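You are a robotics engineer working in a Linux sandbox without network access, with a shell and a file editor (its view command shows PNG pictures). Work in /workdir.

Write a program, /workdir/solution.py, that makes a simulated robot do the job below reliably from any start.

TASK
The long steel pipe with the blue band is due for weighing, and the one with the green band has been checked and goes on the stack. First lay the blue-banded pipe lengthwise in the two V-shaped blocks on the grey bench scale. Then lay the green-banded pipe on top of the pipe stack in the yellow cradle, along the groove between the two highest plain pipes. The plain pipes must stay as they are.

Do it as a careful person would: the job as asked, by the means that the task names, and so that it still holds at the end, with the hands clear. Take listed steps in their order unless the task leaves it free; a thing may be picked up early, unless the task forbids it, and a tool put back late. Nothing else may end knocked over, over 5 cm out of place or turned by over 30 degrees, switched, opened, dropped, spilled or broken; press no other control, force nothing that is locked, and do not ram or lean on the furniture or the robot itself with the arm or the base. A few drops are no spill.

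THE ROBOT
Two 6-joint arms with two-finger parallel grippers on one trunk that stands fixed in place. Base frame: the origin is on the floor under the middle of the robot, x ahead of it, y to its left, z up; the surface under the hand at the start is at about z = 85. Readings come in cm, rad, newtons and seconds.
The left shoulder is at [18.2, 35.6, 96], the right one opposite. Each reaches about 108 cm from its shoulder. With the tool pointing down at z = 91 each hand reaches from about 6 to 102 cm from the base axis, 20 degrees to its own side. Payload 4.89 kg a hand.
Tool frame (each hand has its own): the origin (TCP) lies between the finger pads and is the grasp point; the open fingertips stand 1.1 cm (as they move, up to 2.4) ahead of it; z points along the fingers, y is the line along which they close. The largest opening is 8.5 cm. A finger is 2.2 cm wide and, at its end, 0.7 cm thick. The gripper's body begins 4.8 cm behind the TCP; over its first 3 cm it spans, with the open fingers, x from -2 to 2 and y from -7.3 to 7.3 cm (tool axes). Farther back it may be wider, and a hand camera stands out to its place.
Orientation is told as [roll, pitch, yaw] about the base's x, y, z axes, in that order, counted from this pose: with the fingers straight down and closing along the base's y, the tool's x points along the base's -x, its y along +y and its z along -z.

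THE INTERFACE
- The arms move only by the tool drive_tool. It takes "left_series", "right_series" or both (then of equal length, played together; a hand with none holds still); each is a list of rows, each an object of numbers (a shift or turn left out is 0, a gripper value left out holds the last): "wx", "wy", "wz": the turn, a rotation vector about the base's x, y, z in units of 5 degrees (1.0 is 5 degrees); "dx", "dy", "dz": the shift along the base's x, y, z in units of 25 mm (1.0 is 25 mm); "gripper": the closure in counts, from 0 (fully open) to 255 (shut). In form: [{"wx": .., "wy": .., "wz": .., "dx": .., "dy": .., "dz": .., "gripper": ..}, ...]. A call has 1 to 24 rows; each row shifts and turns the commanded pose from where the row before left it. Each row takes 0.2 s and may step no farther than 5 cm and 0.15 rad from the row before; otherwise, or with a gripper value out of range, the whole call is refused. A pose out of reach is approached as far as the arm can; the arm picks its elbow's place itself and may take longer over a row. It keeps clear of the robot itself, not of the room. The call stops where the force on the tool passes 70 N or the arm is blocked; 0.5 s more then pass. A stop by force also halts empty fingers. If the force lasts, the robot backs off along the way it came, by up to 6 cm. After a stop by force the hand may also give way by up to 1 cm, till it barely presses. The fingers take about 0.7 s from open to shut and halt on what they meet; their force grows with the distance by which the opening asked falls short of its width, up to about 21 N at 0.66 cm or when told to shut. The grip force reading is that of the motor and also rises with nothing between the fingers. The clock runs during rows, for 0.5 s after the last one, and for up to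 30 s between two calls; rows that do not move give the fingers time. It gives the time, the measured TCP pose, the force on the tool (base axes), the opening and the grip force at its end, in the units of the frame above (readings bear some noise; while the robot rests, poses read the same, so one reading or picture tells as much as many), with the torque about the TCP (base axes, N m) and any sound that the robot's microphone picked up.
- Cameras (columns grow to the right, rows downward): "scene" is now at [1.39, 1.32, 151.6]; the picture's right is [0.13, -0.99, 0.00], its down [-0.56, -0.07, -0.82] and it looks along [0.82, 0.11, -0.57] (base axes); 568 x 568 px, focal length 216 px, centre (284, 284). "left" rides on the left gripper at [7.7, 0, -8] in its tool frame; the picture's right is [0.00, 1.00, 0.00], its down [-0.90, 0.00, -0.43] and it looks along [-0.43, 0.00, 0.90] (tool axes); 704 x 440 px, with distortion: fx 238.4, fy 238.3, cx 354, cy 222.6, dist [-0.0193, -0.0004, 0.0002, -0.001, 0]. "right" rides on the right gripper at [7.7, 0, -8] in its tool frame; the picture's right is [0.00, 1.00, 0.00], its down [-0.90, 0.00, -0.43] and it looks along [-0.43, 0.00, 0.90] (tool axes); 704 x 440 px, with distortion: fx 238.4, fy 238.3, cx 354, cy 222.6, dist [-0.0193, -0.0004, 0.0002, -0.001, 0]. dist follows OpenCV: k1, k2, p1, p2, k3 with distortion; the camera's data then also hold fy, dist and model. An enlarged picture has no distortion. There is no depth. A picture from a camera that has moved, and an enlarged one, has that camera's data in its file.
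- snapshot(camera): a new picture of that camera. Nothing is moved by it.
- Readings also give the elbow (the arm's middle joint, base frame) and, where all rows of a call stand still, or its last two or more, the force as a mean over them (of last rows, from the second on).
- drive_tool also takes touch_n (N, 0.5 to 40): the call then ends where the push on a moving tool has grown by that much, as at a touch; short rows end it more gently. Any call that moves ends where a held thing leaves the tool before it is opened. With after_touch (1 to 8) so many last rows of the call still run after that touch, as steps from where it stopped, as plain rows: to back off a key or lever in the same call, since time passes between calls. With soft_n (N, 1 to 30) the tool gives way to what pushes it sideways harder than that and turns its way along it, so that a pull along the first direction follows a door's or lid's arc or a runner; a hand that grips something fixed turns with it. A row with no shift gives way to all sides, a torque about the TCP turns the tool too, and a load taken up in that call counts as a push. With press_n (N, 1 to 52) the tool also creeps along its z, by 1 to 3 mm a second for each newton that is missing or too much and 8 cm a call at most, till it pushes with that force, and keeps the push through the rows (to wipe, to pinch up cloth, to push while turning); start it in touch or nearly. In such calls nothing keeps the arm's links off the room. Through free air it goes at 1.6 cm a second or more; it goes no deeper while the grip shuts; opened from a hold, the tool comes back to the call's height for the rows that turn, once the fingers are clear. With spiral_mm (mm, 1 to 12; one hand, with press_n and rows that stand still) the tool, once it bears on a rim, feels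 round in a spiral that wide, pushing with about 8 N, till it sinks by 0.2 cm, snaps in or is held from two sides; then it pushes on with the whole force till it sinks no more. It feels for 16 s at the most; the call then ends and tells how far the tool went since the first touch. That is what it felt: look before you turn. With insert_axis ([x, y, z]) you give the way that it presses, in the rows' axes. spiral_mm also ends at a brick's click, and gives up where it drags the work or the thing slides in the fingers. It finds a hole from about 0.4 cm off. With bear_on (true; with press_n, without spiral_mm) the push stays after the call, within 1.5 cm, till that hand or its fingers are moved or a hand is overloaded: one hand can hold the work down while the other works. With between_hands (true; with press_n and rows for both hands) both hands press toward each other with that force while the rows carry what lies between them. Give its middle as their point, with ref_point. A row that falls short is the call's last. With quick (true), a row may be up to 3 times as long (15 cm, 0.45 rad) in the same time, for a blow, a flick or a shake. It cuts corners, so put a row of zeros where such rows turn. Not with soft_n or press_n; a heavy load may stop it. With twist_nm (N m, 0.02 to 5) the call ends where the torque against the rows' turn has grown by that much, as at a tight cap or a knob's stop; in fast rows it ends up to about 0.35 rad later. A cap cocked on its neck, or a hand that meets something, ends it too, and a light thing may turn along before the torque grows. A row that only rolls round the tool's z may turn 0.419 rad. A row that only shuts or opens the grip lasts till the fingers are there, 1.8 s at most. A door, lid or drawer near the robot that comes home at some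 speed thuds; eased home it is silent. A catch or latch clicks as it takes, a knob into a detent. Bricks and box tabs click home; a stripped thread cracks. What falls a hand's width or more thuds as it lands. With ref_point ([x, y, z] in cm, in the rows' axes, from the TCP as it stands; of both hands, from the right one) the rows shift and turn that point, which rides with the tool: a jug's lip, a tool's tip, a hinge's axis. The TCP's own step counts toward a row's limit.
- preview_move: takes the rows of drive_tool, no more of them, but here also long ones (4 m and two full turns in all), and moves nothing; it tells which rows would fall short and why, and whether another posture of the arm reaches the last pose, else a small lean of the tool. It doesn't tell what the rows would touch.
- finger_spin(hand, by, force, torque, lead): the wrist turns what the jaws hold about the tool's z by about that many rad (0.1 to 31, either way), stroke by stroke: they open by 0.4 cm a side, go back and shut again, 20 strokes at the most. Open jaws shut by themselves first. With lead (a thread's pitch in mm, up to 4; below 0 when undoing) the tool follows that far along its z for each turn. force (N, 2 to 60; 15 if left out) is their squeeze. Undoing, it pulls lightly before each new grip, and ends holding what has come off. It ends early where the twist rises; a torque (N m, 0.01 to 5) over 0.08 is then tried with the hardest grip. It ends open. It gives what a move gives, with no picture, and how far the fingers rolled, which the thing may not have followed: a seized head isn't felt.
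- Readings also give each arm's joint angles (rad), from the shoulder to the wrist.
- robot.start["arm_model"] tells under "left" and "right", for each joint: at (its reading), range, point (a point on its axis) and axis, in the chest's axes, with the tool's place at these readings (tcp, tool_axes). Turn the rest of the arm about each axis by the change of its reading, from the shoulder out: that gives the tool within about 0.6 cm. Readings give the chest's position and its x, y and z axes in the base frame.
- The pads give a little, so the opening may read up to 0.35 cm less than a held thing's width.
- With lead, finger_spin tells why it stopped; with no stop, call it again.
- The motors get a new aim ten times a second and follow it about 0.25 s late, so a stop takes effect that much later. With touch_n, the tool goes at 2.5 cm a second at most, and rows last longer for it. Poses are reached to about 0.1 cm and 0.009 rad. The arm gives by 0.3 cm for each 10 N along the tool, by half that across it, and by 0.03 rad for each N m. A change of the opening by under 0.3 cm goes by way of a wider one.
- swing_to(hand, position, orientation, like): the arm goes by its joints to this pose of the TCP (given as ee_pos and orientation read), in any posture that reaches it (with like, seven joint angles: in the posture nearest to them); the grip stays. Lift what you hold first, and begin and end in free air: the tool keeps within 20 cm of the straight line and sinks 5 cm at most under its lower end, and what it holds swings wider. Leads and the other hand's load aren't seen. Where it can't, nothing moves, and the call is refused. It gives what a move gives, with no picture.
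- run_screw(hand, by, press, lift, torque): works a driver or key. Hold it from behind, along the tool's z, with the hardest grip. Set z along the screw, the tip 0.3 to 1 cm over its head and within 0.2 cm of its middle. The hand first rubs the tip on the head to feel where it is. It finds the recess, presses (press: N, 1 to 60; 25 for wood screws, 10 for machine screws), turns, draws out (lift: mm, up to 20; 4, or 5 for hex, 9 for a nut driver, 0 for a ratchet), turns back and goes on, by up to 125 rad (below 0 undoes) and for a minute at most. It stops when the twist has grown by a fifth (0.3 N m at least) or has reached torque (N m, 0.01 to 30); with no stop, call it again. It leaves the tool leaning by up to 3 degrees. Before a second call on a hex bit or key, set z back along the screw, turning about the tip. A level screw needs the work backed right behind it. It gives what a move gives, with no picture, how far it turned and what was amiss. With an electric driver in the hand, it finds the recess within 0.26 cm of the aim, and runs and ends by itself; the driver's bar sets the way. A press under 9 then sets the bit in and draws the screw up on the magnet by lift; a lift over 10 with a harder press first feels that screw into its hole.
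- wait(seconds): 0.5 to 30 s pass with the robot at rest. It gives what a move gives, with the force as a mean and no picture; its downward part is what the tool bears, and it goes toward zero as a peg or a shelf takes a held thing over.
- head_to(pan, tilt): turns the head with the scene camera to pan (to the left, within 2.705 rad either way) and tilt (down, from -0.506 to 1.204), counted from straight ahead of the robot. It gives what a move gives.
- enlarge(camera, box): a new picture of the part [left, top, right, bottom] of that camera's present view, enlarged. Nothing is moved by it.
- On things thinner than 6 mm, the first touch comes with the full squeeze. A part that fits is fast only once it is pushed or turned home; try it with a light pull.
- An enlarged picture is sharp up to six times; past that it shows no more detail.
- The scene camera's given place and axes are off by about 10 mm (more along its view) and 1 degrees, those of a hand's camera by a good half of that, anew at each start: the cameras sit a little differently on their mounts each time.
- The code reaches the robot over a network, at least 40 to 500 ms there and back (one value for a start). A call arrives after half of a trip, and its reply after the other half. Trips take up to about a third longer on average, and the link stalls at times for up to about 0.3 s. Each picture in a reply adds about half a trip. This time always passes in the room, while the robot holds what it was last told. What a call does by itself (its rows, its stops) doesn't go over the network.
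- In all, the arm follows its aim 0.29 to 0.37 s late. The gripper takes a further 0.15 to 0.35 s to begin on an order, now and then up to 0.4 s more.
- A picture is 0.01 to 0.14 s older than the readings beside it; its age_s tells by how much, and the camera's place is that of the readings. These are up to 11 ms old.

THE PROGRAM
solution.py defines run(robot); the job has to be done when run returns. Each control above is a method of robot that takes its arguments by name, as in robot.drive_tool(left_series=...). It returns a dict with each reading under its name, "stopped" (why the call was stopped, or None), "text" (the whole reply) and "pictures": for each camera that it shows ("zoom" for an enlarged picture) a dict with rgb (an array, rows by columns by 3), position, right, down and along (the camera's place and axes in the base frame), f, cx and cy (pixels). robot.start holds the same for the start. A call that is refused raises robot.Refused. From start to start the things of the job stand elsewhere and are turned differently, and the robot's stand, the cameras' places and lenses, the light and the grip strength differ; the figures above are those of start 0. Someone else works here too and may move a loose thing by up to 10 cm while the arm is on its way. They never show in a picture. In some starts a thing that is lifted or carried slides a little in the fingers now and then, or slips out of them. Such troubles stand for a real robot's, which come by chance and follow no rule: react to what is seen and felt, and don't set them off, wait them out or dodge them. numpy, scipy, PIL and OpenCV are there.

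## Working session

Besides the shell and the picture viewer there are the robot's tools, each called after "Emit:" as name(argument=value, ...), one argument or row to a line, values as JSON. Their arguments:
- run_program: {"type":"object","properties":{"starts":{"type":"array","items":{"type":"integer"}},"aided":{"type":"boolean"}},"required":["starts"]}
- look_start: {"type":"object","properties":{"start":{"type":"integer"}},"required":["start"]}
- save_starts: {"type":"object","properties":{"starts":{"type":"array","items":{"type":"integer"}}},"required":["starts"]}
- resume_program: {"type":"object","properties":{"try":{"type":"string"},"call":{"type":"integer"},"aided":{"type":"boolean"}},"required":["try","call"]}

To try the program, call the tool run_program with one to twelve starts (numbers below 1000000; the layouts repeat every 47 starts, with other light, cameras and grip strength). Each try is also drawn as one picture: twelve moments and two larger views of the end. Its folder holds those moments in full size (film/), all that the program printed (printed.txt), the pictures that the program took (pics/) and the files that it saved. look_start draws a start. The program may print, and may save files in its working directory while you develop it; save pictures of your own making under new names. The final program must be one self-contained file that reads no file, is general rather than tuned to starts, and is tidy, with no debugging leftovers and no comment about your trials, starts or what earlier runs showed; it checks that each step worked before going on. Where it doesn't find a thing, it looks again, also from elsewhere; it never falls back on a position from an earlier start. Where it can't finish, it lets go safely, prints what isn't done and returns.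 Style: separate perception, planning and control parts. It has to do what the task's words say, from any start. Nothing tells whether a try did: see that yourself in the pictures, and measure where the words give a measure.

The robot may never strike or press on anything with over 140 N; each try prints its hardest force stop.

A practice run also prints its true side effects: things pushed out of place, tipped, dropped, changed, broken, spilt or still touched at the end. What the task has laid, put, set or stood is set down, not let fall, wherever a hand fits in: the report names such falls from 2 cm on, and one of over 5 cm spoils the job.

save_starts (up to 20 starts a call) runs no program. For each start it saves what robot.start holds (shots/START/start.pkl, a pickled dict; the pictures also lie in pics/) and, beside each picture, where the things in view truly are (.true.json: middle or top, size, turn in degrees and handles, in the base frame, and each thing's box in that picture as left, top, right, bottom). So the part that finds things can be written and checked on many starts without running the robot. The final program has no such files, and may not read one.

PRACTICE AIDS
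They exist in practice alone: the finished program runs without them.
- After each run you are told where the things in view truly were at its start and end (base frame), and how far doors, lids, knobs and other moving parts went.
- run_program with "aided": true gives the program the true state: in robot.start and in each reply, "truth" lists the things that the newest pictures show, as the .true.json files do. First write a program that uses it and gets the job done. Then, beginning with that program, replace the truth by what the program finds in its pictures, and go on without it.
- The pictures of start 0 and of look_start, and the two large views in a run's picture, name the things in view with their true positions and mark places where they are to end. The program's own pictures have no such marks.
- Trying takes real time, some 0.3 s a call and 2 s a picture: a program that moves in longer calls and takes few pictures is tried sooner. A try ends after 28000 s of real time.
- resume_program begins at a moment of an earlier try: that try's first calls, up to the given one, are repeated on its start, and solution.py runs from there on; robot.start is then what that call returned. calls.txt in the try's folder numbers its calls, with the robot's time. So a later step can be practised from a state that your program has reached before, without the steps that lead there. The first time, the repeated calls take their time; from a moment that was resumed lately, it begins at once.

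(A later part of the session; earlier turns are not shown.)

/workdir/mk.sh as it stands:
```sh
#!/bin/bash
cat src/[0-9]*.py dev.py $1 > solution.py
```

```bash
cd /workdir; cat src/60_body.py src/65_hold.py src/70_eyes.py
```

```text
# ======================================================================================
# Control
# ======================================================================================

class Body:
    """The robot's readings and its plain moves."""

    def __init__(self, robot):
        self.robot, self.state = robot, robot.start
        self.arms = {hand: Arm(hand, robot.start) for hand in HANDS}

    def read(self, hand, name):
        return np.array(self.state[f"{hand}_{name}"], float)

    def pose(self, hand):
        return self.read(hand, "ee_pos"), Rotation.from_euler("xyz", self.read(hand, "orientation")).as_matrix() @ TOOL_DOWN

    def joints(self, hand):
        return np.delete(self.read(hand, "joint angles"), 2)

    def force(self, hand):
        return self.read(hand, "force")

    def spheres(self, hand):
        return self.arms[hand].place(self.joints(hand))[2]

    def send(self, steps, gripper=None, **options):
        """Plays, for each hand, rows of shift and turn; tells whether all of them ran in full."""
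        for first in range(0, len(next(iter(steps.values()))), 24):
            series = {}
            for hand, rows in steps.items():
                units = rows[first:first + 24] / ([2.5] * 3 + [5 * DEG] * 3)
                series[f"{hand}_series"] = [dict(zip(("dx", "dy", "dz", "wx", "wy", "wz"), row)) for row in units.tolist()]
                if gripper is not None:
                    series[f"{hand}_series"][0]["gripper"] = gripper
            self.state = self.robot.drive_tool(**series, **options)
            trace(self, steps, gripper, options)
            if self.state["stopped"] or "out of reach" in self.state["text"]:
                return False
        return True

    def nudge(self, shifts=None, turns=None, count=2, rest=0, **options):
        """Shifts and turns hands in a few equal rows, then rests for some more."""
        shifts, turns, none = shifts or {}, turns or {}, np.zeros(3)
        share = np.r_[np.full(count, 1 / count), np.zeros(rest)][:, None]
        return self.send({hand: share * np.r_[shifts.get(hand, none), turns.get(hand, none)]
                          for hand in {**shifts, **turns}}, **options)

    def follow(self, poses_at, speed, spin, rest=0, **options):
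        """Runs along poses_at(progress), from 0 to 1, with a soft start and end, at cm and rad a row."""
        def rows(progress):
            return {hand: np.c_[np.diff(points, axis=0), rotation_vector(axes[1:] @ np.swapaxes(axes[:-1], 1, 2))]
                    for hand, (points, axes) in poses_at(progress).items()}

        fine = np.linspace(0, 1, 201)
        effort = np.max([np.maximum(norm(r[:, :3]) / speed, norm(r[:, 3:]) / spin) for r in rows(fine).values()], axis=0)
        spent = np.r_[0, np.cumsum(effort + 1e-9)]
        count = int(np.ceil(spent[-1])) + 2
        pace = np.r_[np.minimum(np.minimum(np.arange(1, count + 1), np.arange(count, 0, -1)), 3), np.zeros(rest)]
        return self.send(rows(np.interp(np.r_[0, np.cumsum(pace)] / pace.sum() * spent[-1], spent, fine)), **options)

    def go_straight(self, goals, speed=3.0, **options):
        """Takes hands along straight lines to (point, axes)."""
        starts = {hand: self.pose(hand) for hand in goals}

        def poses_at(progress):
            poses = {}
            for hand, (point, axes) in starts.items():
                turns = Rotation.from_rotvec(scaled(progress, rotation_vector(goals[hand][1] @ axes.T)))
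                poses[hand] = point + scaled(progress, goals[hand][0] - point), turns.as_matrix() @ axes
            return poses

        return self.follow(poses_at, speed, 0.1, **options)

    def travel(self, room, goal):
        """Takes arms round what is in the room to the given joint angles."""
        route = plan_route(self.arms, room, {hand: self.joints(hand) for hand in HANDS}, goal)
        if route is None:
            raise Trouble("there is no free way for the arms")

        def poses_at(progress):
            return {hand: self.arms[hand].place(vector(*(np.interp(progress, np.linspace(0, 1, 4), column)
                                                         for column in corners.T)))[:2]
                    for hand, corners in route.items()}

        if not self.follow(poses_at, 4.2, 0.125, rest=2):
            raise Trouble("an arm was stopped on its way")



class Hold:
    """One hand, or both, taking a pipe, leading it and leaving it."""

    def __init__(self, body, move):
        self.body, self.grips, self.corners = body, move.grips, move.corners.copy()
        self.torque = 2.9 if len(self.grips) == 2 else 1.8
        self.turned = dict.fromkeys(self.grips, 0.0)
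        self.course, self.seats = self.corners[0], {}

    def standoff(self):
        return {hand: grip.pose(self.corners[0], back=STANDOFF) for hand, grip in self.grips.items()}

    def tool_z(self, hand):
        return self.body.pose(hand)[1][:, 2]

    def weight(self):
        return -sum(self.body.force(hand)[2] for hand in self.grips)

    def take(self):
        self.body.go_straight(self.standoff(), rest=2, gripper=0)
        for hand in self.grips:
            self._straddle(hand)
        self.body.nudge(dict.fromkeys(self.grips, np.zeros(3)), count=5, gripper=255)
        if not all(6.9 < self.body.read(hand, "opening") < 8.2 for hand in self.grips):
            raise Trouble("the jaws did not shut on the pipe")
        for _ in range(3):
            across = {hand: self.body.pose(hand)[1][:, 1] for hand in self.grips}
            pushes = {hand: self.body.force(hand) @ across[hand] for hand in self.grips}
            if max(map(abs, pushes.values())) < 4:
                break
            self.body.nudge({hand: 0.015 * pushes[hand] * across[hand] for hand in self.grips}, count=1, rest=2)
        self._anchor()
        self._twist(dict.fromkeys(self.grips, (14 + 2.2 * self.torque) * DEG), count=6)
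        if not self._tighten(8):
            raise Trouble("the jaws did not jam on the pipe")

    def _straddle(self, hand):
        """Lowers the open hand till its palm touches, edging aside where a finger meets the pipe's flank."""
        body = self.body
        seat, axes = self.grips[hand].pose(self.corners[0])
        for _ in range(6):
            left = (seat - body.pose(hand)[0]) @ axes[:, 2]
            strides = np.r_[np.full(int(max(left - 1.0, 0) / 0.5), 0.5), np.full(16, 0.17)]
            if body.send({hand: scaled(strides, np.r_[axes[:, 2], 0, 0, 0])}, touch_n=6):
                raise Trouble("the hand found no pipe")
            left, sideways = (seat - body.pose(hand)[0]) @ axes[:, 2], body.force(hand) @ axes[:, 1]
            if left < 0.9:
                pressed = max(-body.force(hand) @ axes[:, 2], 0)
                body.nudge({hand: -(0.2 + 0.005 * pressed) * axes[:, 2]}, count=1, rest=2)
                return
            body.nudge({hand: 0.45 * np.sign(sideways) * axes[:, 1] - 0.4 * axes[:, 2]})
        raise Trouble("the fingers did not get round the pipe")

    def _anchor(self):
        """Takes the pipe's place from where the hands have found it, and notes where they sit on it."""
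        start, points = self.corners[0], {hand: self.body.pose(hand)[0] for hand in self.grips}
        misses = [points[hand] + 0.2 * self.tool_z(hand) - grip.pose(start)[0] for hand, grip in self.grips.items()]
        stations = [grip.station for grip in self.grips.values()]
        slope = (misses[0] - misses[-1]) / (stations[0] - stations[-1]) if len(stations) == 2 else np.zeros(3)
        pipe = pipe_on(start)
        shift = course_of(Pipe(pipe.centre + misses[0] - stations[0] * slope, unit(pipe.axis + slope))) - start
        shift[3] = wrap(shift[3])
        self.corners[:len(stations)] += shift
        self.seats = {hand: (point - start[:3]) @ course_axes(start) for hand, point in points.items()}

    def _twist(self, angles, count=1, **options):
        turns = {hand: angle * np.sign(self.grips[hand].twist) * self.tool_z(hand) for hand, angle in angles.items()}
        self.body.nudge(turns=turns, count=count, rest=2, **options)
        for hand, angle in angles.items():
            self.turned[hand] += angle

    def _lack(self, hand):
        return self.torque + np.sign(self.grips[hand].twist) * self.body.read(hand, "wrist_torque") @ self.tool_z(hand)

    def _tighten(self, tries):
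        """Turns each hand on, or back, till its jaws jam with about the wanted torque."""
        for _ in range(tries):
            lacks = {hand: self._lack(hand) for hand in self.grips}
            if all(-1.7 < lack < 0.7 for lack in lacks.values()):
                return True
            self._twist({hand: DEG * np.clip(lack * (1.6 if lack > 0 else 0.25), -1.5, 2.5) for hand, lack in lacks.items()})
        return False

    def _poses(self, course):
        axes = course_axes(course)
        return {hand: (course[..., :3] + apply(axes, seat), axes) for hand, seat in self.seats.items()}

    def holders(self):
        return [hand for hand in self.grips if 6.5 < self.body.read(hand, "opening") and self.turned[hand]]

    def _lead(self, last, speed, stride):
        """Leads the pipe on to a course in strides, and feels the grip after each."""
        reach = max(norm(np.diff(points, axis=0)).sum()
                    for points, _ in self._poses(np.linspace(self.course, last, 9)).values())
        for there in np.linspace(self.course, last, int(reach / stride) + 2)[1:]:
            here, self.course = self.course, there
            if not self.body.follow(lambda progress: self._poses(here + scaled(progress, there - here)), speed, 0.06, rest=2):
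                raise Trouble("the hands were stopped with the pipe")
            if len(self.holders()) < len(self.grips):
                raise Trouble("the pipe slipped out of a hand")
            self._tighten(3)
            yield

    def _misses(self):
        return {hand: point - self.body.pose(hand)[0] for hand, (point, _) in self._poses(self.course).items()}

    def _meet(self, within):
        """Makes up for the arms' sag, so that the pipe lies as planned."""
        axis = pipe_on(self.course).axis
        shifts = {hand: np.clip(miss - (miss @ axis) * axis, -1.5, 1.5) for hand, miss in self._misses().items()}
        if max(map(norm, shifts.values())) > within:
            self.body.nudge(shifts, rest=2)

    def carry(self):
        """Lifts the pipe and brings it over its berth."""
        for corner, speed, within in zip(self.corners[1:-1], (0.8, 1.8, 1.8), (0.5, 0.8, 0.3)):
            for _ in self._lead(corner, speed, 28):
                if abs(self.weight() - PIPE_WEIGHT) > 15:
                    raise Trouble("the hands do not bear the pipe's weight")
            self._meet(within)

    def lay(self):
        """Lowers the pipe into its berth."""
        list(self._lead(self.corners[-1] + [0, 0, 1.8, 0, 0, 0], 0.8, 30))
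        if not self.settle(4.5):
            raise Trouble("the pipe found no support")
        self.course = self.corners[-1]

    def slide(self):
        for corner in self.corners[1:]:
            for _ in self._lead(corner, 0.6, 5):
                if abs(sum(self.body.force(hand) for hand in self.grips) @ pipe_on(self.course).axis) > 42:
                    raise Trouble("the pipe sticks")
        way = unit(self.corners[-1, :3] - self.corners[-2, :3])
        self.body.nudge({hand: np.clip(miss @ way + 0.4, 0, 1.5) * way for hand, miss in self._misses().items()}, rest=2)
        self.settle(1.5)

    def settle(self, depth):
        """Gives way to the forces, and sinks, till the pipe's rest has taken it over."""
        axis = pipe_on(self.course).axis
        floors = {hand: self.body.pose(hand)[0][2] - depth for hand in self.grips}
        for _ in range(int(8 + 2.5 * depth)):
            pushes = {hand: self.body.force(hand) - 0.6 * (self.body.force(hand) @ axis) * axis for hand in self.grips}
            if max(map(norm, pushes.values())) < 4.5:
                return True
            if any(self.body.pose(hand)[0][2] < floors[hand] for hand in self.grips):
                return False
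            gains = {hand: np.array([0.025, 0.025, 0.06 if self.weight() > 40 else 0.03]) for hand in self.grips}
            self.body.nudge({hand: np.clip(gains[hand] * push, -0.6, 0.6) for hand, push in pushes.items()}, count=1, rest=2)
        return abs(self.weight()) < 10

    def put_down(self):
        """Lowers whatever the hands still bear onto what is below."""
        for _ in range(6):
            loaded = [hand for hand in self.holders() if self.body.force(hand)[2] < -7]
            if not loaded:
                return
            self._twist({hand: np.clip(self._lack(hand), 0, 3) * 1.6 * DEG for hand in loaded})
            self.body.nudge(dict.fromkeys(loaded, -11 * UP), count=22, rest=2, touch_n=10)

    def leave(self):
        """Turns back, opens and draws the hands away."""
        if self.holders():
            self._twist({hand: -min(self.turned[hand], JAM_ANGLE + 3 * DEG) for hand in self.holders()}, count=4)
        self.body.nudge(dict.fromkeys(self.grips, np.zeros(3)), count=5, gripper=0)
        self.body.nudge({hand: -STANDOFF * self.tool_z(hand) for hand in self.grips}, count=7, rest=2)


class Eyes:
    """Takes the hand cameras to where they see things, and finds the things."""

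    PARKED = np.array([-0.9, -0.3, 1.5, 1.2, 1.571, -0.9])
    BLIND_ROOM = Room(trunk=BASE.boxes(TRUNK_BOXES), bench=BASE.boxes(BENCH_BOXES + [(45, 130, -90, 90, 80, 116)]))
    SURVEY_TARGETS = {"left": (68, 36, 97), "right": (70, -38, 88)}
    SURVEY_WAYS = [((0.75, 0, -1), 0), ((0.1, 0.55, -1), 1.4), ((-0.1, 0, -1), 0), ((0.1, -0.55, -1), -1.4)]

    def __init__(self, body):
        self.body = body
        self.mounts = dict.fromkeys(HANDS, np.zeros(6))

    def snap(self, hand):
        picture = self.body.robot.snapshot(camera=hand)["pictures"][hand]
        links = len(Arm.LINK_RADII)
        spheres = [self.body.spheres(arm)[:links if arm == hand else None] for arm in HANDS]
        keep(hand, picture, spheres)
        return View(picture, spheres).correct(self.mounts[hand])

    def aim(self, room, hand, goal, target, direction, distance, yaws):
        """Joint angles for a look, given where the other arm is or is going."""
        other = HANDS[hand == "left"]
        spheres = self.body.arms[other].place(goal.get(other, self.body.joints(other)))[2]
        return plan_look(self.body.arms[hand], room, self.body.joints(hand), spheres,
                         np.array(target, float), unit(np.array(direction, float)), distance, yaws)

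    def survey(self, room, shift=(0, 0, 0), distance=46):
        """Views of each half of the bench from four sides; they also tell how the cameras sit."""
        views = {hand: [] for hand in HANDS}
        for direction, yaw in self.SURVEY_WAYS:
            goal = {}
            for hand in reversed(HANDS):
                mirror = self.body.arms[hand].mirror
                joints = self.aim(room, hand, goal, self.SURVEY_TARGETS[hand] + mirror * shift,
                                  mirror * direction, distance, [mirror[1] * yaw])
                goal.update({} if joints is None else {hand: joints})
            self.body.travel(room, goal)
            for hand in goal:
                views[hand].append(self.snap(hand))
        for hand in HANDS:
            if not self.mounts[hand].any():
                mount, spots = find_mount(views[hand])
                self.mounts[hand] = mount * (spots > 30)
                log('mount', hand, mount[:3], mount[3:] / DEG, spots)
            for view in views[hand]:
                view.correct(self.mounts[hand])
        return views

    def look(self, room, target, yaw, distance=34):
        """Two views, from either side, of something that lies along that yaw."""
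        hand = "left" if target[1] > 22 else "right"
        goal, views = {HANDS[hand == "left"]: self.PARKED}, []
        for side in (0.4, -0.4):
            joints = self.aim(room, hand, goal, target, side * heading(yaw + np.pi / 2) + 0.1 * AHEAD - UP,
                              distance, [yaw + np.pi / 2, yaw - np.pi / 2])
            if joints is not None:
                self.body.travel(room, {**goal, hand: joints})
                goal = {}
                views.append(self.snap(hand))
        return views
```

```bash
cd /workdir; cat src/80_job.py; ./mk.sh; cat last.sh; cat lib.py
```

```text
# ======================================================================================
# The job
# ======================================================================================

def seat_in(pipe, line):
    """How far a pipe lies short of a line's centre, if it lies in that line."""
    ends = (pipe.line(np.array([-12.0, 12.0])) - line.centre) @ line.frame()
    return -ends[:, 0].mean() if np.abs(ends[:, 1:]).max() < 1.3 else None


class Job:
    OVERHANG = 13.5

    def __init__(self, robot):
        self.body = Body(robot)
        self.eyes = Eyes(self.body)
        self.scale = self.gauge = self.cradle = None
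        self.pipes = {"blue": None, "green": None}
        self.lost = None

    def room(self, without=None):
        if None in (self.scale, self.gauge, self.cradle):
            return Eyes.BLIND_ROOM
        pipes = [pipe for colour, pipe in self.pipes.items() if colour != without]
        return furnish(self.scale, self.gauge, self.cradle).changed(pipes=pipes)

    def groove(self):
        return Pipe(self.cradle.world([0, 0, GROOVE_Z]), heading(self.cradle.yaw))

    def vees(self):
        """The blue pipe's place: the middle of the V-blocks, or as near to it as things beyond the scale allow."""
        shorts = np.arange(0, 7.1, 0.25)
        poses = Pipe(self.scale.world(vector(-shorts, 0, VEE_Z)), np.tile(heading(self.scale.yaw), (len(shorts), 1)))
        free = Room(gauge=self.room().parts["gauge"]).pipe_gaps(poses).min(-1) > 0.5
        return Pipe(poses.centre[np.argmax(free)], poses.axis[0])

    def spot(self, x=47.0):
        return np.array([x, (self.gauge.origin[1] + self.cradle.origin[1]) / 2 - 3, BENCH_Z + PIPE_RADIUS])

    def find_fixtures(self):
        """Surveys the bench, from new places each time, till no fixture is missing; gives the last views."""
        for shift, distance in (((0, 0, 0), 46), ((-16, -10, 0), 50), ((10, 0, 0), 55)):
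            views = self.eyes.survey(Eyes.BLIND_ROOM, shift, distance)
            self.scale = self.scale or SCALE_LOOKS.find(views["right"], (35, 115), (-80, -10), 0.55)
            self.gauge = self.gauge or GAUGE_LOOKS.find(views["right"], (55, 105), (-55, 5), 0.5)
            self.cradle = self.cradle or CRADLE_LOOKS.find(views["left"], (55, 105), (15, 75), 0.2)
            report(self)
            if None not in (self.scale, self.gauge, self.cradle):
                return views
        raise Trouble("the scale, the gauge or the cradle was not found")

    def find_all(self):
        views = self.find_fixtures()
        in_gauge = Pipe(self.gauge.world([2, 0, 94.4]), heading(self.gauge.yaw))
        for colour, hand, likely in (("blue", "left", self.groove()), ("green", "right", in_gauge)):
            self.pipes[colour] = find_pipe(views[hand], colour, likely) or self.search(colour, likely)
            report(self, colour)

    def search(self, colour, likely):
        """Looks for a pipe from high up: first where it is likely to be, then over the rest of the bench."""
        other, views = self.pipes["blue" if colour == "green" else "green"], []
        room = self.room(colour).changed(unknown=BASE.boxes([(35, 110, -70, 60, 80, 108)]))
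        for x, y in (likely.centre[:2], likely.centre[:2], (52, 0), (60, -45), (62, 42), (85, -10), (85, -50), (38, -25)):
            views += self.eyes.look(room, np.array([x, y, 92.0]), np.pi / 4 * len(views), 48)
            pipe = find_pipe(views, colour, likely, other)
            log('SEARCH', len(views), pipe and pipe.centre)
            if pipe is not None:
                return pipe
        raise Trouble(f"the {colour} pipe was not found")

    def see_pipe(self, colour):
        """Looks at a pipe from near by, and again if it proves to lie elsewhere."""
        other = self.pipes["blue" if colour == "green" else "green"]
        for _ in range(3):
            likely = self.pipes[colour]
            if self.lost == colour:
                likely = self.pipes[colour] = self.search(colour, likely)
            pipe = find_pipe(self.eyes.look(self.room(), likely.centre, course_of(likely)[3]), colour, likely, other)
            self.pipes[colour], self.lost = (likely, colour) if pipe is None else (pipe, None)
            report(self, colour)
            if pipe is not None and norm(pipe.centre - likely.centre) < 8:
                return pipe
        raise Trouble(f"the {colour} pipe was not found")

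    def see_scale(self):
        for _ in range(2):
            if self.scale is None:
                self.find_fixtures()
            x, y, _ = self.scale.origin
            views = self.eyes.look(self.room(), self.scale.world([-2, -6, 90]), self.scale.yaw)
            self.scale = SCALE_LOOKS.find(views, (x - 14, x + 14), (y - 14, y + 14), 0.55)
            report(self, 'scale')
            if self.scale is not None:
                return
        raise Trouble("the scale was not found")

    def perform(self, colour, move):
        log_move(colour, move)
        if not move.doable():
            raise Trouble(f"the arms cannot get at the {colour} pipe")
        hold, arms = Hold(self.body, move), self.body.arms
        goal = {hand: arms[hand].solve(*pose)[0] for hand, pose in hold.standoff().items()}
        self.body.travel(self.room(), {**dict.fromkeys(HANDS, Eyes.PARKED), **goal})
        for hand in move.grips: self.eyes.snap(hand)
        try:
            hold.take()
            if len(move.grips) == 2:
                hold.carry()
                hold.lay()
            else:
                hold.slide()
        except Trouble:
            self.lost = colour
            hold.put_down()
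            raise
        finally:
            self.pipes[colour] = pipe_on(hold.course)
            hold.leave()

    def plan_carry(self, colour, *berths, keep_free=()):
        """A carry into the first berth that will do; a pipe that points at the robot is tried both ways round."""
        pipe = self.pipes[colour].facing([self.pipes[colour].centre[1] / 40, 1, 0])
        room = self.room(colour).changed(free=keep_free)
        axes = [pipe.axis] if abs(pipe.axis[1]) > 0.5 or abs(pipe.centre[1]) > 18 else [pipe.axis, -pipe.axis]
        return first_sound(plan_carry(self.body.arms, room, Pipe(pipe.centre, axis), berth) for berth in berths for axis in axes)

    def slide(self, colour, hand, corners, **options):
        self.perform(colour, plan_slide(self.body.arms, self.room(colour), hand, np.array(corners), **options))

    def slide_in_line(self, colour, hand, line, short, to_short):
        self.slide(colour, hand, [course_of(Pipe(line.at(-s), line.axis)) for s in (short, to_short)])

    def on_bench(self, colour):
        pipe = self.pipes[colour]
        return pipe.centre[2] < BENCH_Z + PIPE_RADIUS + 1 and abs(pipe.axis[1]) > 0.7 and abs(pipe.centre[1] - self.spot()[1]) < 18

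    def green_in_way(self):
        vees = self.vees()
        places = Pipe(np.array([vees.centre, vees.at(-8), self.spot()]), np.array([vees.axis, vees.axis, LEFT]))
        return Room(green=[self.pipes["green"]]).pipe_gaps(places).min() < 4

    def park_green(self):
        """Lays the green pipe on the bench, beyond the blue one's spot."""
        self.see_pipe("green")
        keep_free = [] if self.on_bench("blue") else [Pipe(self.spot(), LEFT)]
        self.perform("green", self.plan_carry("green", bench_berth(self.spot(self.cradle.origin[0] - 3)), keep_free=keep_free))
        self.see_pipe("green")

    def advance_blue(self):
        """Does the next step with the blue pipe; True once it lies in the V-blocks."""
        if self.lost == "green" or self.green_in_way() and not self.on_bench("green"):
            self.park_green()
        if self.pipes["blue"].centre[1] < 25 and not self.lost:
            self.see_scale()
        pipe, vees = self.see_pipe("blue"), self.vees()
        in_vees, in_groove = seat_in(pipe, vees), seat_in(pipe, self.groove())
        near_vee = (self.scale.world([NEAR_VEE, 0, VEE_Z]) - pipe.centre) @ pipe.facing(vees.axis).frame()
        if in_vees is not None and abs(in_vees) < 1.2:
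            return True
        if in_vees is not None and abs(in_vees) < 10:
            self.slide_in_line("blue", "right", vees, in_vees, 0)
        elif norm(near_vee[1:]) < 1.5 and 0 < near_vee[0] < PIPE_HALF and abs(pipe.axis @ vees.axis) > 0.9:
            self.slide("blue", "right", plan_ramp(pipe.facing(vees.axis), self.scale, vees), stations=(-19, -14), best_station=-18)
        elif in_groove is not None and in_groove < self.OVERHANG - 2:
            self.slide_in_line("blue", "left", self.groove(), in_groove, self.OVERHANG)
        elif self.on_bench("blue"):
            move = self.plan_carry("blue", vee_berth(self.scale), ramp_berth(self.scale))
            if not move.doable() and not self.on_bench("green"):
                self.park_green()
            else:
                self.perform("blue", move if move.doable() else self.plan_carry("blue", bench_berth(self.spot())))
        else:
            self.perform("blue", self.plan_carry("blue", bench_berth(self.spot())))
        return False

    def advance_green(self):
        """Does the next step with the green pipe; True once it lies on the stack."""
        in_groove = seat_in(self.see_pipe("green"), self.groove())
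        if in_groove is not None and abs(in_groove) < 1.2:
            return True
        if in_groove is not None:
            self.slide_in_line("green", "left", self.groove(), in_groove, 0)
        else:
            move = self.plan_carry("green", groove_berth(self.cradle)) if self.on_bench("green") else None
            self.perform("green", move if move and move.doable() else self.plan_carry("green", bench_berth(self.spot())))
        return False

    def repeat(self, step):
        troubles = 0
        for _ in range(14):
            try:
                if step():
                    return True
            except Trouble as trouble:
                print(f"Trying again: {trouble}.")
                log('TROUBLE', trouble)
                troubles += 1
                if troubles > 2:
                    break
        return False


def run(robot):
    job = Job(robot)
    job.find_all()
    done = job.repeat(job.advance_blue) and job.repeat(job.advance_green)
    job.body.travel(job.room(), dict.fromkeys(HANDS, Eyes.PARKED))
    print("Done." if done else "Not done.")
#!/bin/bash
ls -d runs/*/ | sort | tail -${1:-1}
import glob,pickle,time
exec(''.join(open(f).read() for f in sorted(glob.glob('/workdir/src/[0-9]*.py'))))
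def load(d,ALLV=True):
    data,T=pickle.load(open(d+'/data.pkl','rb'))
    V=[]
    for tag,hand,pose,pic in data:
        pic['rgb']=cv2.imdecode(pic['rgb'],1); v=View(pic,[p[:13] if h==hand else p for h,p in zip(HANDS,pose)] if isinstance(pose,list) else ()); v.tag=tag; v.hand=hand; v.pic=pic; V.append(v)
    M={}
    for h in HANDS:
        M[h],n=find_mount([v for v in V if v.hand==h and (ALLV or v.tag=='survey')]); M[h+'n']=n
        for v in V:
            if v.hand==h: v.correct(M[h])
    return V,T,M
def ortho(v,x0,x1,y0,y1,z,s=10):
    X,Y=np.meshgrid(np.arange(x1,x0,-1/s),np.arange(y1,y0,-1/s),indexing='ij')
    return np.clip(v.sample(np.exp(v.shade),vector(X,Y,z))*150,0,255).astype(np.uint8)
def save(im,name='a'): cv2.imwrite(f'/workdir/pics/{name}.png',im[...,::-1])
def gridded(v,x0,x1,y0,y1,z,s=10,ox=0,oy=0,step=5):
    im=ortho(v,x0+ox,x1+ox,y0+oy,y1+oy,z,s).copy()
    for x in range(int(np.ceil(x0/step))*step,int(x1)+1,step):
        r=int(round((x1-x)*s)); im[r:r+1,::4]=(255,0,0); cv2.putText(im,str(x),(2,r-2),0,0.4,(255,255,0),1)
    for y in range(int(np.ceil(y0/step))*step,int(y1)+1,step):
        c=int(round((y1-y)*s)); im[::4,c:c+1]=(255,0,0); cv2.putText(im,str(y),(c+2,12),0,0.4,(255,255,0),1)
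    return im
def wire(v,boxes,im=None,k=1):
    if im is None: im=cv2.resize(np.clip(np.exp(v.shade)*150,0,255).astype(np.uint8),None,fx=k,fy=k,interpolation=cv2.INTER_CUBIC)
    for o,yaw,(x0,x1,y0,y1,z0,z1) in boxes:
        P=np.array([[x,y,z] for x in(x0,x1) for y in(y0,y1) for z in(max(z0,85),z1)])@turn(2,yaw).T+o
        px,d=v.project(P); px=(px+.5)*k-.5
        for i in range(8):
            for b in(1,2,4):
                if i&b==0 and d[i]>2 and d[i|b]>2 and np.abs(px[[i,i|b]]).max()<5000: cv2.line(im,px[i].round().astype(int).tolist(),px[i|b].round().astype(int).tolist(),(255,0,255) if i&1 else (255,255,0),1)
    return im

import os
def cached(n):
    f=f'/tmp/cache{n}.pkl'
    if not os.path.exists(f):
        V,T,M=load(f'/workdir/data/{n}',False)
        pickle.dump(([v.__dict__ for v in V],T,M),open(f,'wb'))
    D,T,M=pickle.load(open(f,'rb')); V=[]
    for d in D: v=View.__new__(View); v.__dict__=d; v.tones=v._tones(); V.append(v)
    return V,T,M
SETS=sorted(int(n) for n in os.listdir('/workdir/data'))
def pic(v): return np.clip(np.exp(v.shade)*150*(0.6+0.4*v.clear[...,None]),0,255).astype(np.uint8)
```

Emit:
run_program(
  starts=[1,4,6,9,10,16,19,23,24,27,32,43],
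  aided=true,
)

```text
start 1: the program ran to its end; ended at 585 s after 249 calls; force stops 0; side effects: none; picture: runs/019_start1/film.png
truly, at the start (base frame, cm): blue-marked steel pipe middle [80.8, 45.0, 110.9], turned -90.0 degrees; scale cradle top [88.5, -45.5, 92.3], turned -90.0 degrees; green-marked steel pipe middle [84.8, -25.0, 94.4], turned -90.0 degrees; gauge anvil middle [57.0, -25.0, 93.0], slid to -0.0 (shut 0.0, open 6.2)
truly, at the end (base frame, cm): blue-marked steel pipe middle [88.2, -45.5, 96.2], turned 90.0 degrees; green-marked steel pipe middle [81.6, 45.0, 110.9], turned 90.0 degrees
truly, parts that move: gauge anvil slides from 0 (shut) to 62 (open) mm: -0 at the start, -0 to -0 on the way, -0 at the end; tare key slides from 0 (shut) to 4 (open) mm: -0 at the start, -0 to -0 on the way, -0 at the end; scale power key slides from 0 (shut) to 4 (open) mm: -0 at the start, -0 to -0 on the way, -0 at the end; gauge power key slides from 0 (shut) to 4 (open) mm: -0 at the start, -0 to -0 on the way, -0 at the end; left bench drawer slides from 0 (shut) to 340 (open) mm: 0 at the start, 0 to 0 on the way, 0 at the end; deburrer hood turns from 0 (shut) to 100 (open) degrees: -0 at the start, -0 to -0 on the way, -0 at the end; wire wheel turns from 0 (shut) to 360 (open) degrees: 0 at the start, 0 to 0 on the way, 0 at the end; degreaser spray trigger turns from 0 (shut) to 20 (open) degrees: -0 at the start, -0 to -0 on the way, -0 at the end
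Done.

start 4: the program ran to its end; ended at 710 s after 266 calls; force stops 0; side effects: none; picture: runs/019_start4/film.png
truly, at the start (base frame, cm): blue-marked steel pipe middle [75.8, 40.0, 110.9], turned -90.0 degrees; scale cradle top [74.0, -57.7, 92.3], turned -90.0 degrees; green-marked steel pipe middle [73.6, -26.6, 90.3], turned 169.0 degrees
truly, at the end (base frame, cm): blue-marked steel pipe middle [74.8, -57.7, 96.2], turned 90.0 degrees; scale cradle top [74.0, -57.7, 92.3], turned -90.0 degrees; green-marked steel pipe middle [76.2, 40.0, 110.9], turned 89.0 degrees; tare key middle [59.5, -70.2, 89.6], slid to -0.0 (shut 0.0, open 0.4)
truly, parts that move: gauge anvil slides from 0 (shut) to 62 (open) mm: -0 at the start, -0 to -0 on the way, -0 at the end; tare key slides from 0 (shut) to 4 (open) mm: -0 at the start, -0 to -0 on the way, -0 at the end; scale power key slides from 0 (shut) to 4 (open) mm: -0 at the start, -0 to -0 on the way, -0 at the end; gauge power key slides from 0 (shut) to 4 (open) mm: -0 at the start, -0 to -0 on the way, -0 at the end; degreaser spray trigger turns from 0 (shut) to 20 (open) degrees: -0 at the start, -0 to -0 on the way, -0 at the end; left bench drawer slides from 0 (shut) to 340 (open) mm: 0 at the start, 0 to 0 on the way, 0 at the end; deburrer hood turns from 0 (shut) to 100 (open) degrees: -0 at the start, -0 to -0 on the way, -0 at the end; deburrer switch turns from -9 (shut) to 9 (open) degrees: -9 at the start, -9 to -9 on the way, -9 at the end
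Done.

start 6: the program ran to its end; ended at 661 s after 237 calls; force stops 0; side effects: none; picture: runs/019_start6/film.png
truly, at the start (base frame, cm): blue-marked steel pipe middle [75.8, 40.0, 110.9], turned -90.0 degrees; scale cradle top [89.1, -50.5, 92.3], turned -90.0 degrees; green-marked steel pipe middle [79.8, -30.0, 94.4], turned -90.0 degrees; pipe stack top top [76.0, 40.0, 107.1], turned -90.0 degrees; gauge anvil middle [52.0, -30.0, 93.0], slid to -0.0 (shut 0.0, open 6.2)
truly, at the end (base frame, cm): blue-marked steel pipe middle [85.2, -50.5, 96.2], turned 90.0 degrees; scale cradle top [89.1, -50.5, 92.3], turned -90.0 degrees; green-marked steel pipe middle [76.3, 40.0, 110.9], turned 90.0 degrees
truly, parts that move: gauge anvil slides from 0 (shut) to 62 (open) mm: -0 at the start, -0 to -0 on the way, -0 at the end; gauge power key slides from 0 (shut) to 4 (open) mm: -0 at the start, -0 to -0 on the way, -0 at the end; tare key slides from 0 (shut) to 4 (open) mm: -0 at the start, -0 to -0 on the way, -0 at the end; scale power key slides from 0 (shut) to 4 (open) mm: -0 at the start, -0 to -0 on the way, -0 at the end; degreaser spray trigger turns from 0 (shut) to 20 (open) degrees: -0 at the start, -0 to -0 on the way, -0 at the end; left bench drawer slides from 0 (shut) to 340 (open) mm: 0 at the start, 0 to 0 on the way, 0 at the end; deburrer hood turns from 0 (shut) to 100 (open) degrees: -0 at the start, -0 to -0 on the way, -0 at the end; wire wheel turns from 0 (shut) to 360 (open) degrees: 0 at the start, 0 to 0 on the way, 0 at the end
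Done.

start 9: the program ran to its end; ended at 754 s after 297 calls; force stops 3, the hardest at 70 N; side effects: stamp tipped; stamp was pushed out of place; stack pipe was pushed out of place; stack pipe was pushed out of place; ink pad was pushed out of place; picture: runs/019_start9/film.png
truly, at the start (base frame, cm): blue-marked steel pipe middle [75.8, 40.0, 110.9], turned -90.0 degrees; scale cradle top [90.8, -50.6, 92.3], turned -90.0 degrees; green-marked steel pipe middle [79.8, -33.8, 92.6], turned -105.0 degrees; pipe stack top top [76.0, 40.0, 107.1], turned -90.0 degrees
truly, at the end (base frame, cm): blue-marked steel pipe middle [86.1, -50.6, 96.2], turned 90.0 degrees; scale cradle top [90.8, -50.6, 92.3], turned -90.0 degrees; green-marked steel pipe middle [111.4, -11.9, 88.8], turned 117.0 degrees; pipe stack top top [76.0, 40.0, 107.1], turned -90.0 degrees
truly, parts that move: gauge anvil slides from 0 (shut) to 62 (open) mm: -0 at the start, -0 to -0 on the way, -0 at the end; gauge power key slides from 0 (shut) to 4 (open) mm: -0 at the start, -0 to -0 on the way, -0 at the end; tare key slides from 0 (shut) to 4 (open) mm: -0 at the start, -0 to -0 on the way, -0 at the end; scale power key slides from 0 (shut) to 4 (open) mm: -0 at the start, -0 to -0 on the way, -0 at the end; degreaser spray trigger turns from 0 (shut) to 20 (open) degrees: -0 at the start, -0 to -0 on the way, -0 at the end; left bench drawer slides from 0 (shut) to 340 (open) mm: 0 at the start, 0 to 0 on the way, 0 at the end; deburrer hood turns from 0 (shut) to 100 (open) degrees: -0 at the start, -0 to -0 on the way, -0 at the end; wire wheel turns from 0 (shut) to 360 (open) degrees: 0 at the start, 0 to 0 on the way, 0 at the end
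Trying again: the hands were stopped with the pipe.
Trying again: the hands were stopped with the pipe.
Trying again: the green pipe was not found.
Not done.

start 10: the program ran to its end; ended at 409 s after 172 calls; force stops 0; side effects: none; picture: runs/019_start10/film.png
truly, at the start (base frame, cm): blue-marked steel pipe middle [75.8, 40.0, 110.9], turned -90.0 degrees; scale cradle top [81.3, -50.5, 92.3], turned -90.0 degrees; green-marked steel pipe middle [58.7, -24.8, 93.5], turned 56.0 degrees; pipe stack top top [76.0, 40.0, 107.1], turned -90.0 degrees; gauge anvil middle [52.0, -30.0, 93.0], slid to -0.0 (shut 0.0, open 6.2)
truly, at the end (base frame, cm): blue-marked steel pipe middle [62.0, 40.0, 110.9], turned -90.0 degrees; scale cradle top [81.3, -50.5, 92.3], turned -90.0 degrees; green-marked steel pipe middle [73.7, -0.3, 88.8], turned -8.0 degrees
truly, parts that move: gauge anvil slides from 0 (shut) to 62 (open) mm: -0 at the start, -0 to -0 on the way, -0 at the end; tare key slides from 0 (shut) to 4 (open) mm: -0 at the start, -0 to -0 on the way, -0 at the end; gauge power key slides from 0 (shut) to 4 (open) mm: -0 at the start, -0 to -0 on the way, -0 at the end; scale power key slides from 0 (shut) to 4 (open) mm: -0 at the start, -0 to -0 on the way, -0 at the end; degreaser spray trigger turns from 0 (shut) to 20 (open) degrees: -0 at the start, -0 to -0 on the way, -0 at the end; left bench drawer slides from 0 (shut) to 340 (open) mm: 0 at the start, 0 to 0 on the way, 0 at the end
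Trying again: the blue pipe was not found.
Trying again: the blue pipe was not found.
Trying again: the blue pipe was not found.
Not done.

start 16: the program ran to its end; ended at 618 s after 260 calls; force stops 0; side effects: none; picture: runs/019_start16/film.png
truly, at the start (base frame, cm): blue-marked steel pipe middle [75.8, 40.0, 110.9], turned -90.0 degrees; scale cradle top [86.2, -50.5, 92.3], turned -90.0 degrees; green-marked steel pipe middle [78.0, -28.1, 95.4], turned 97.0 degrees; pipe stack top top [76.0, 40.0, 107.1], turned -90.0 degrees
truly, at the end (base frame, cm): blue-marked steel pipe middle [85.5, -50.5, 96.2], turned 90.0 degrees; green-marked steel pipe middle [76.0, 40.0, 110.9], turned -90.0 degrees
truly, parts that move: gauge anvil slides from 0 (shut) to 62 (open) mm: -0 at the start, -0 to -0 on the way, -0 at the end; tare key slides from 0 (shut) to 4 (open) mm: -0 at the start, -0 to -0 on the way, -0 at the end; gauge power key slides from 0 (shut) to 4 (open) mm: -0 at the start, -0 to -0 on the way, -0 at the end; scale power key slides from 0 (shut) to 4 (open) mm: -0 at the start, -0 to -0 on the way, -0 at the end; degreaser spray trigger turns from 0 (shut) to 20 (open) degrees: -0 at the start, -0 to -0 on the way, -0 at the end; left bench drawer slides from 0 (shut) to 340 (open) mm: 0 at the start, 0 to 0 on the way, 0 at the end; deburrer hood turns from 0 (shut) to 100 (open) degrees: -0 at the start, -0 to -0 on the way, -0 at the end; wire wheel turns from 0 (shut) to 360 (open) degrees: 0 at the start, 0 to 0 on the way, 0 at the end
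Done.

start 19: the program ran to its end; ended at 686 s after 255 calls; force stops 0; side effects: none; picture: runs/019_start19/film.png
truly, at the start (base frame, cm): blue-marked steel pipe middle [75.8, 45.0, 110.9], turned -90.0 degrees; scale cradle top [54.4, -45.5, 92.3], turned -90.0 degrees; green-marked steel pipe middle [72.4, -25.3, 90.5], turned 31.0 degrees; pipe stack top top [76.0, 45.0, 107.1], turned -90.0 degrees; gauge anvil middle [52.0, -25.0, 93.0], slid to -0.0 (shut 0.0, open 6.2)
truly, at the end (base frame, cm): blue-marked steel pipe middle [54.4, -45.5, 96.2], turned 90.0 degrees; scale cradle top [54.4, -45.5, 92.3], turned -90.0 degrees; green-marked steel pipe middle [76.3, 45.0, 110.9], turned -90.0 degrees; scale power key middle [39.9, -62.0, 89.6], slid to -0.0 (shut 0.0, open 0.4); tare key middle [39.9, -58.0, 89.6], slid to -0.0 (shut 0.0, open 0.4); bench scale middle [52.4, -52.0, 89.6], turned -90.0 degrees
truly, parts that move: gauge anvil slides from 0 (shut) to 62 (open) mm: -0 at the start, -0 to -0 on the way, -0 at the end; tare key slides from 0 (shut) to 4 (open) mm: -0 at the start, -0 to -0 on the way, -0 at the end; scale power key slides from 0 (shut) to 4 (open) mm: -0 at the start, -0 to -0 on the way, -0 at the end; deburrer hood turns from 0 (shut) to 100 (open) degrees: -0 at the start, -0 to -0 on the way, -0 at the end; gauge power key slides from 0 (shut) to 4 (open) mm: -0 at the start, -0 to -0 on the way, -0 at the end; degreaser spray trigger turns from 0 (shut) to 20 (open) degrees: -0 at the start, -0 to -0 on the way, -0 at the end; left bench drawer slides from 0 (shut) to 340 (open) mm: 0 at the start, 0 to 0 on the way, 0 at the end; right bench drawer slides from 0 (shut) to 340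 (open) mm: 0 at the start, 0 to 0 on the way, 0 at the end
Trying again: the blue pipe was not found.
Trying again: the blue pipe was not found.
Done.

start 23: the program ran to its end; ended at 646 s after 247 calls; force stops 0; side effects: none; picture: runs/019_start23/film.png
truly, at the start (base frame, cm): blue-marked steel pipe middle [75.8, 45.0, 110.9], turned -90.0 degrees; scale cradle top [90.9, -45.5, 92.3], turned -90.0 degrees; green-marked steel pipe middle [79.8, -25.0, 94.4], turned -90.0 degrees; pipe stack top top [76.0, 45.0, 107.1], turned -90.0 degrees; gauge anvil middle [52.0, -25.0, 93.0], slid to -0.0 (shut 0.0, open 6.2)
truly, at the end (base frame, cm): blue-marked steel pipe middle [85.2, -45.5, 96.2], turned 90.0 degrees; scale cradle top [90.9, -45.5, 92.3], turned -90.0 degrees; green-marked steel pipe middle [75.9, 45.0, 110.9], turned 90.0 degrees
truly, parts that move: gauge anvil slides from 0 (shut) to 62 (open) mm: -0 at the start, -0 to -0 on the way, -0 at the end; gauge power key slides from 0 (shut) to 4 (open) mm: -0 at the start, -0 to -0 on the way, -0 at the end; tare key slides from 0 (shut) to 4 (open) mm: -0 at the start, -0 to -0 on the way, -0 at the end; scale power key slides from 0 (shut) to 4 (open) mm: -0 at the start, -0 to -0 on the way, -0 at the end; left bench drawer slides from 0 (shut) to 340 (open) mm: 0 at the start, 0 to 0 on the way, 0 at the end; deburrer hood turns from 0 (shut) to 100 (open) degrees: -0 at the start, -0 to -0 on the way, -0 at the end; wire wheel turns from 0 (shut) to 360 (open) degrees: 0 at the start, 0 to 0 on the way, 0 at the end; degreaser spray trigger turns from 0 (shut) to 20 (open) degrees: -0 at the start, -0 to -0 on the way, -0 at the end
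Done.

start 24: the program ran to its end; ended at 583 s after 267 calls; force stops 0; side effects: none; picture: runs/019_start24/film.png
truly, at the start (base frame, cm): blue-marked steel pipe middle [75.8, 40.0, 110.9], turned -90.0 degrees; scale cradle top [57.8, -50.5, 92.3], turned -90.0 degrees; green-marked steel pipe middle [79.7, -33.8, 92.6], turned -98.0 degrees; pipe stack top top [76.0, 40.0, 107.1], turned -90.0 degrees
truly, at the end (base frame, cm): blue-marked steel pipe middle [58.3, -50.5, 96.2], turned 90.0 degrees; scale cradle top [57.8, -50.5, 92.3], turned -90.0 degrees; green-marked steel pipe middle [76.6, 40.0, 110.9], turned 90.0 degrees; tare key middle [43.3, -63.0, 89.6], slid to -0.0 (shut 0.0, open 0.4); scale power key middle [43.3, -67.0, 89.6], slid to -0.0 (shut 0.0, open 0.4); bench scale middle [55.8, -57.0, 89.6], turned -90.0 degrees
truly, parts that move: gauge anvil slides from 0 (shut) to 62 (open) mm: -0 at the start, -0 to -0 on the way, -0 at the end; tare key slides from 0 (shut) to 4 (open) mm: -0 at the start, -0 to -0 on the way, -0 at the end; scale power key slides from 0 (shut) to 4 (open) mm: -0 at the start, -0 to -0 on the way, -0 at the end; gauge power key slides from 0 (shut) to 4 (open) mm: -0 at the start, -0 to -0 on the way, -0 at the end; degreaser spray trigger turns from 0 (shut) to 20 (open) degrees: -0 at the start, -0 to -0 on the way, -0 at the end; left bench drawer slides from 0 (shut) to 340 (open) mm: 0 at the start, 0 to 0 on the way, 0 at the end; right bench drawer slides from 0 (shut) to 340 (open) mm: 0 at the start, 0 to 0 on the way, 0 at the end; deburrer hood turns from 0 (shut) to 100 (open) degrees: -0 at the start, -0 to -0 on the way, -0 at the end
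Trying again: the pipe found no support.
Done.

start 27: the program ran to its end; ended at 889 s after 352 calls; force stops 1, the hardest at 70 N; side effects: ring was pushed out of place; ring/cap came off; picture: runs/019_start27/film.png
truly, at the start (base frame, cm): blue-marked steel pipe middle [75.8, 40.0, 110.9], turned -90.0 degrees; scale cradle top [78.2, -50.5, 92.3], turned -90.0 degrees; green-marked steel pipe middle [78.1, -30.0, 94.4], turned 90.0 degrees; gauge anvil middle [52.0, -30.0, 93.0], slid to -0.0 (shut 0.0, open 6.2)
truly, at the end (base frame, cm): blue-marked steel pipe middle [78.1, -50.5, 96.2], turned 90.0 degrees; green-marked steel pipe middle [54.5, -2.7, 88.8], turned -49.0 degrees; pipe stack top top [76.0, 40.0, 107.1], turned -90.0 degrees
truly, parts that move: gauge anvil slides from 0 (shut) to 62 (open) mm: -0 at the start, -0 to -0 on the way, -0 at the end; gauge power key slides from 0 (shut) to 4 (open) mm: -0 at the start, -0 to -0 on the way, -0 at the end; tare key slides from 0 (shut) to 4 (open) mm: -0 at the start, -0 to -0 on the way, -0 at the end; scale power key slides from 0 (shut) to 4 (open) mm: -0 at the start, -0 to -0 on the way, -0 at the end; degreaser spray trigger turns from 0 (shut) to 20 (open) degrees: -0 at the start, -0 to -0 on the way, -0 at the end; left bench drawer slides from 0 (shut) to 340 (open) mm: 0 at the start, 0 to 0 on the way, 0 at the end; deburrer hood turns from 0 (shut) to 100 (open) degrees: -0 at the start, -0 to -0 on the way, -0 at the end; wire wheel turns from 0 (shut) to 360 (open) degrees: 0 at the start, 0 to 0 on the way, 0 at the end
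Trying again: the hands were stopped with the pipe.
Trying again: the hand found no pipe.
Trying again: the hands were stopped with the pipe.
Not done.

start 32: the program ran to its end; ended at 583 s after 253 calls; force stops 0; side effects: none; picture: runs/019_start32/film.png
truly, at the start (base frame, cm): blue-marked steel pipe middle [75.8, 50.0, 110.9], turned -90.0 degrees; scale cradle top [54.7, -40.5, 92.3], turned -90.0 degrees; green-marked steel pipe middle [79.8, -20.0, 94.4], turned -90.0 degrees; pipe stack top top [76.0, 50.0, 107.1], turned -90.0 degrees
truly, at the end (base frame, cm): blue-marked steel pipe middle [54.5, -40.5, 96.2], turned 90.0 degrees; scale cradle top [54.7, -40.5, 92.3], turned -90.0 degrees; green-marked steel pipe middle [75.9, 50.0, 111.0], turned 90.0 degrees; scale power key middle [40.2, -57.0, 89.6], slid to -0.0 (shut 0.0, open 0.4); tare key middle [40.2, -53.0, 89.6], slid to -0.0 (shut 0.0, open 0.4); bench scale middle [52.7, -47.0, 89.6], turned -90.0 degrees
truly, parts that move: gauge anvil slides from 0 (shut) to 62 (open) mm: -0 at the start, -0 to -0 on the way, -0 at the end; tare key slides from 0 (shut) to 4 (open) mm: -0 at the start, -0 to -0 on the way, -0 at the end; scale power key slides from 0 (shut) to 4 (open) mm: -0 at the start, -0 to -0 on the way, -0 at the end; gauge power key slides from 0 (shut) to 4 (open) mm: -0 at the start, -0 to -0 on the way, -0 at the end; deburrer hood turns from 0 (shut) to 100 (open) degrees: -0 at the start, -0 to -0 on the way, -0 at the end; degreaser spray trigger turns from 0 (shut) to 20 (open) degrees: -0 at the start, -0 to -0 on the way, -0 at the end; left bench drawer slides from 0 (shut) to 340 (open) mm: 0 at the start, 0 to 0 on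 the way, 0 at the end; right bench drawer slides from 0 (shut) to 340 (open) mm: 0 at the start, 0 to 0 on the way, 0 at the end
Done.

start 43: the program ran to its end; ended at 582 s after 252 calls; force stops 0; side effects: none; picture: runs/019_start43/film.png
truly, at the start (base frame, cm): blue-marked steel pipe middle [80.8, 50.0, 110.9], turned -90.0 degrees; scale cradle top [79.0, -46.2, 92.3], turned -90.0 degrees; green-marked steel pipe middle [84.8, -20.0, 94.4], turned -90.0 degrees; pipe stack top top [81.0, 50.0, 107.1], turned -90.0 degrees; gauge anvil middle [57.0, -20.0, 93.0], slid to -0.0 (shut 0.0, open 6.2)
truly, at the end (base frame, cm): blue-marked steel pipe middle [80.0, -46.2, 96.2], turned 90.0 degrees; scale cradle top [79.0, -46.2, 92.3], turned -90.0 degrees; green-marked steel pipe middle [80.8, 50.0, 110.9], turned 90.0 degrees
truly, parts that move: gauge anvil slides from 0 (shut) to 62 (open) mm: -0 at the start, -0 to -0 on the way, -0 at the end; tare key slides from 0 (shut) to 4 (open) mm: -0 at the start, -0 to -0 on the way, -0 at the end; scale power key slides from 0 (shut) to 4 (open) mm: -0 at the start, -0 to -0 on the way, -0 at the end; gauge power key slides from 0 (shut) to 4 (open) mm: -0 at the start, -0 to -0 on the way, -0 at the end; deburrer hood turns from 0 (shut) to 100 (open) degrees: -0 at the start, -0 to -0 on the way, -0 at the end; left bench drawer slides from 0 (shut) to 340 (open) mm: 0 at the start, 0 to 0 on the way, 0 at the end; deburrer switch turns from -9 (shut) to 9 (open) degrees: -9 at the start, -9 to -9 on the way, -9 at the end; wire wheel turns from 0 (shut) to 360 (open) degrees: 0 at the start, 0 to 0 on the way, 0 at the end
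Done.
```

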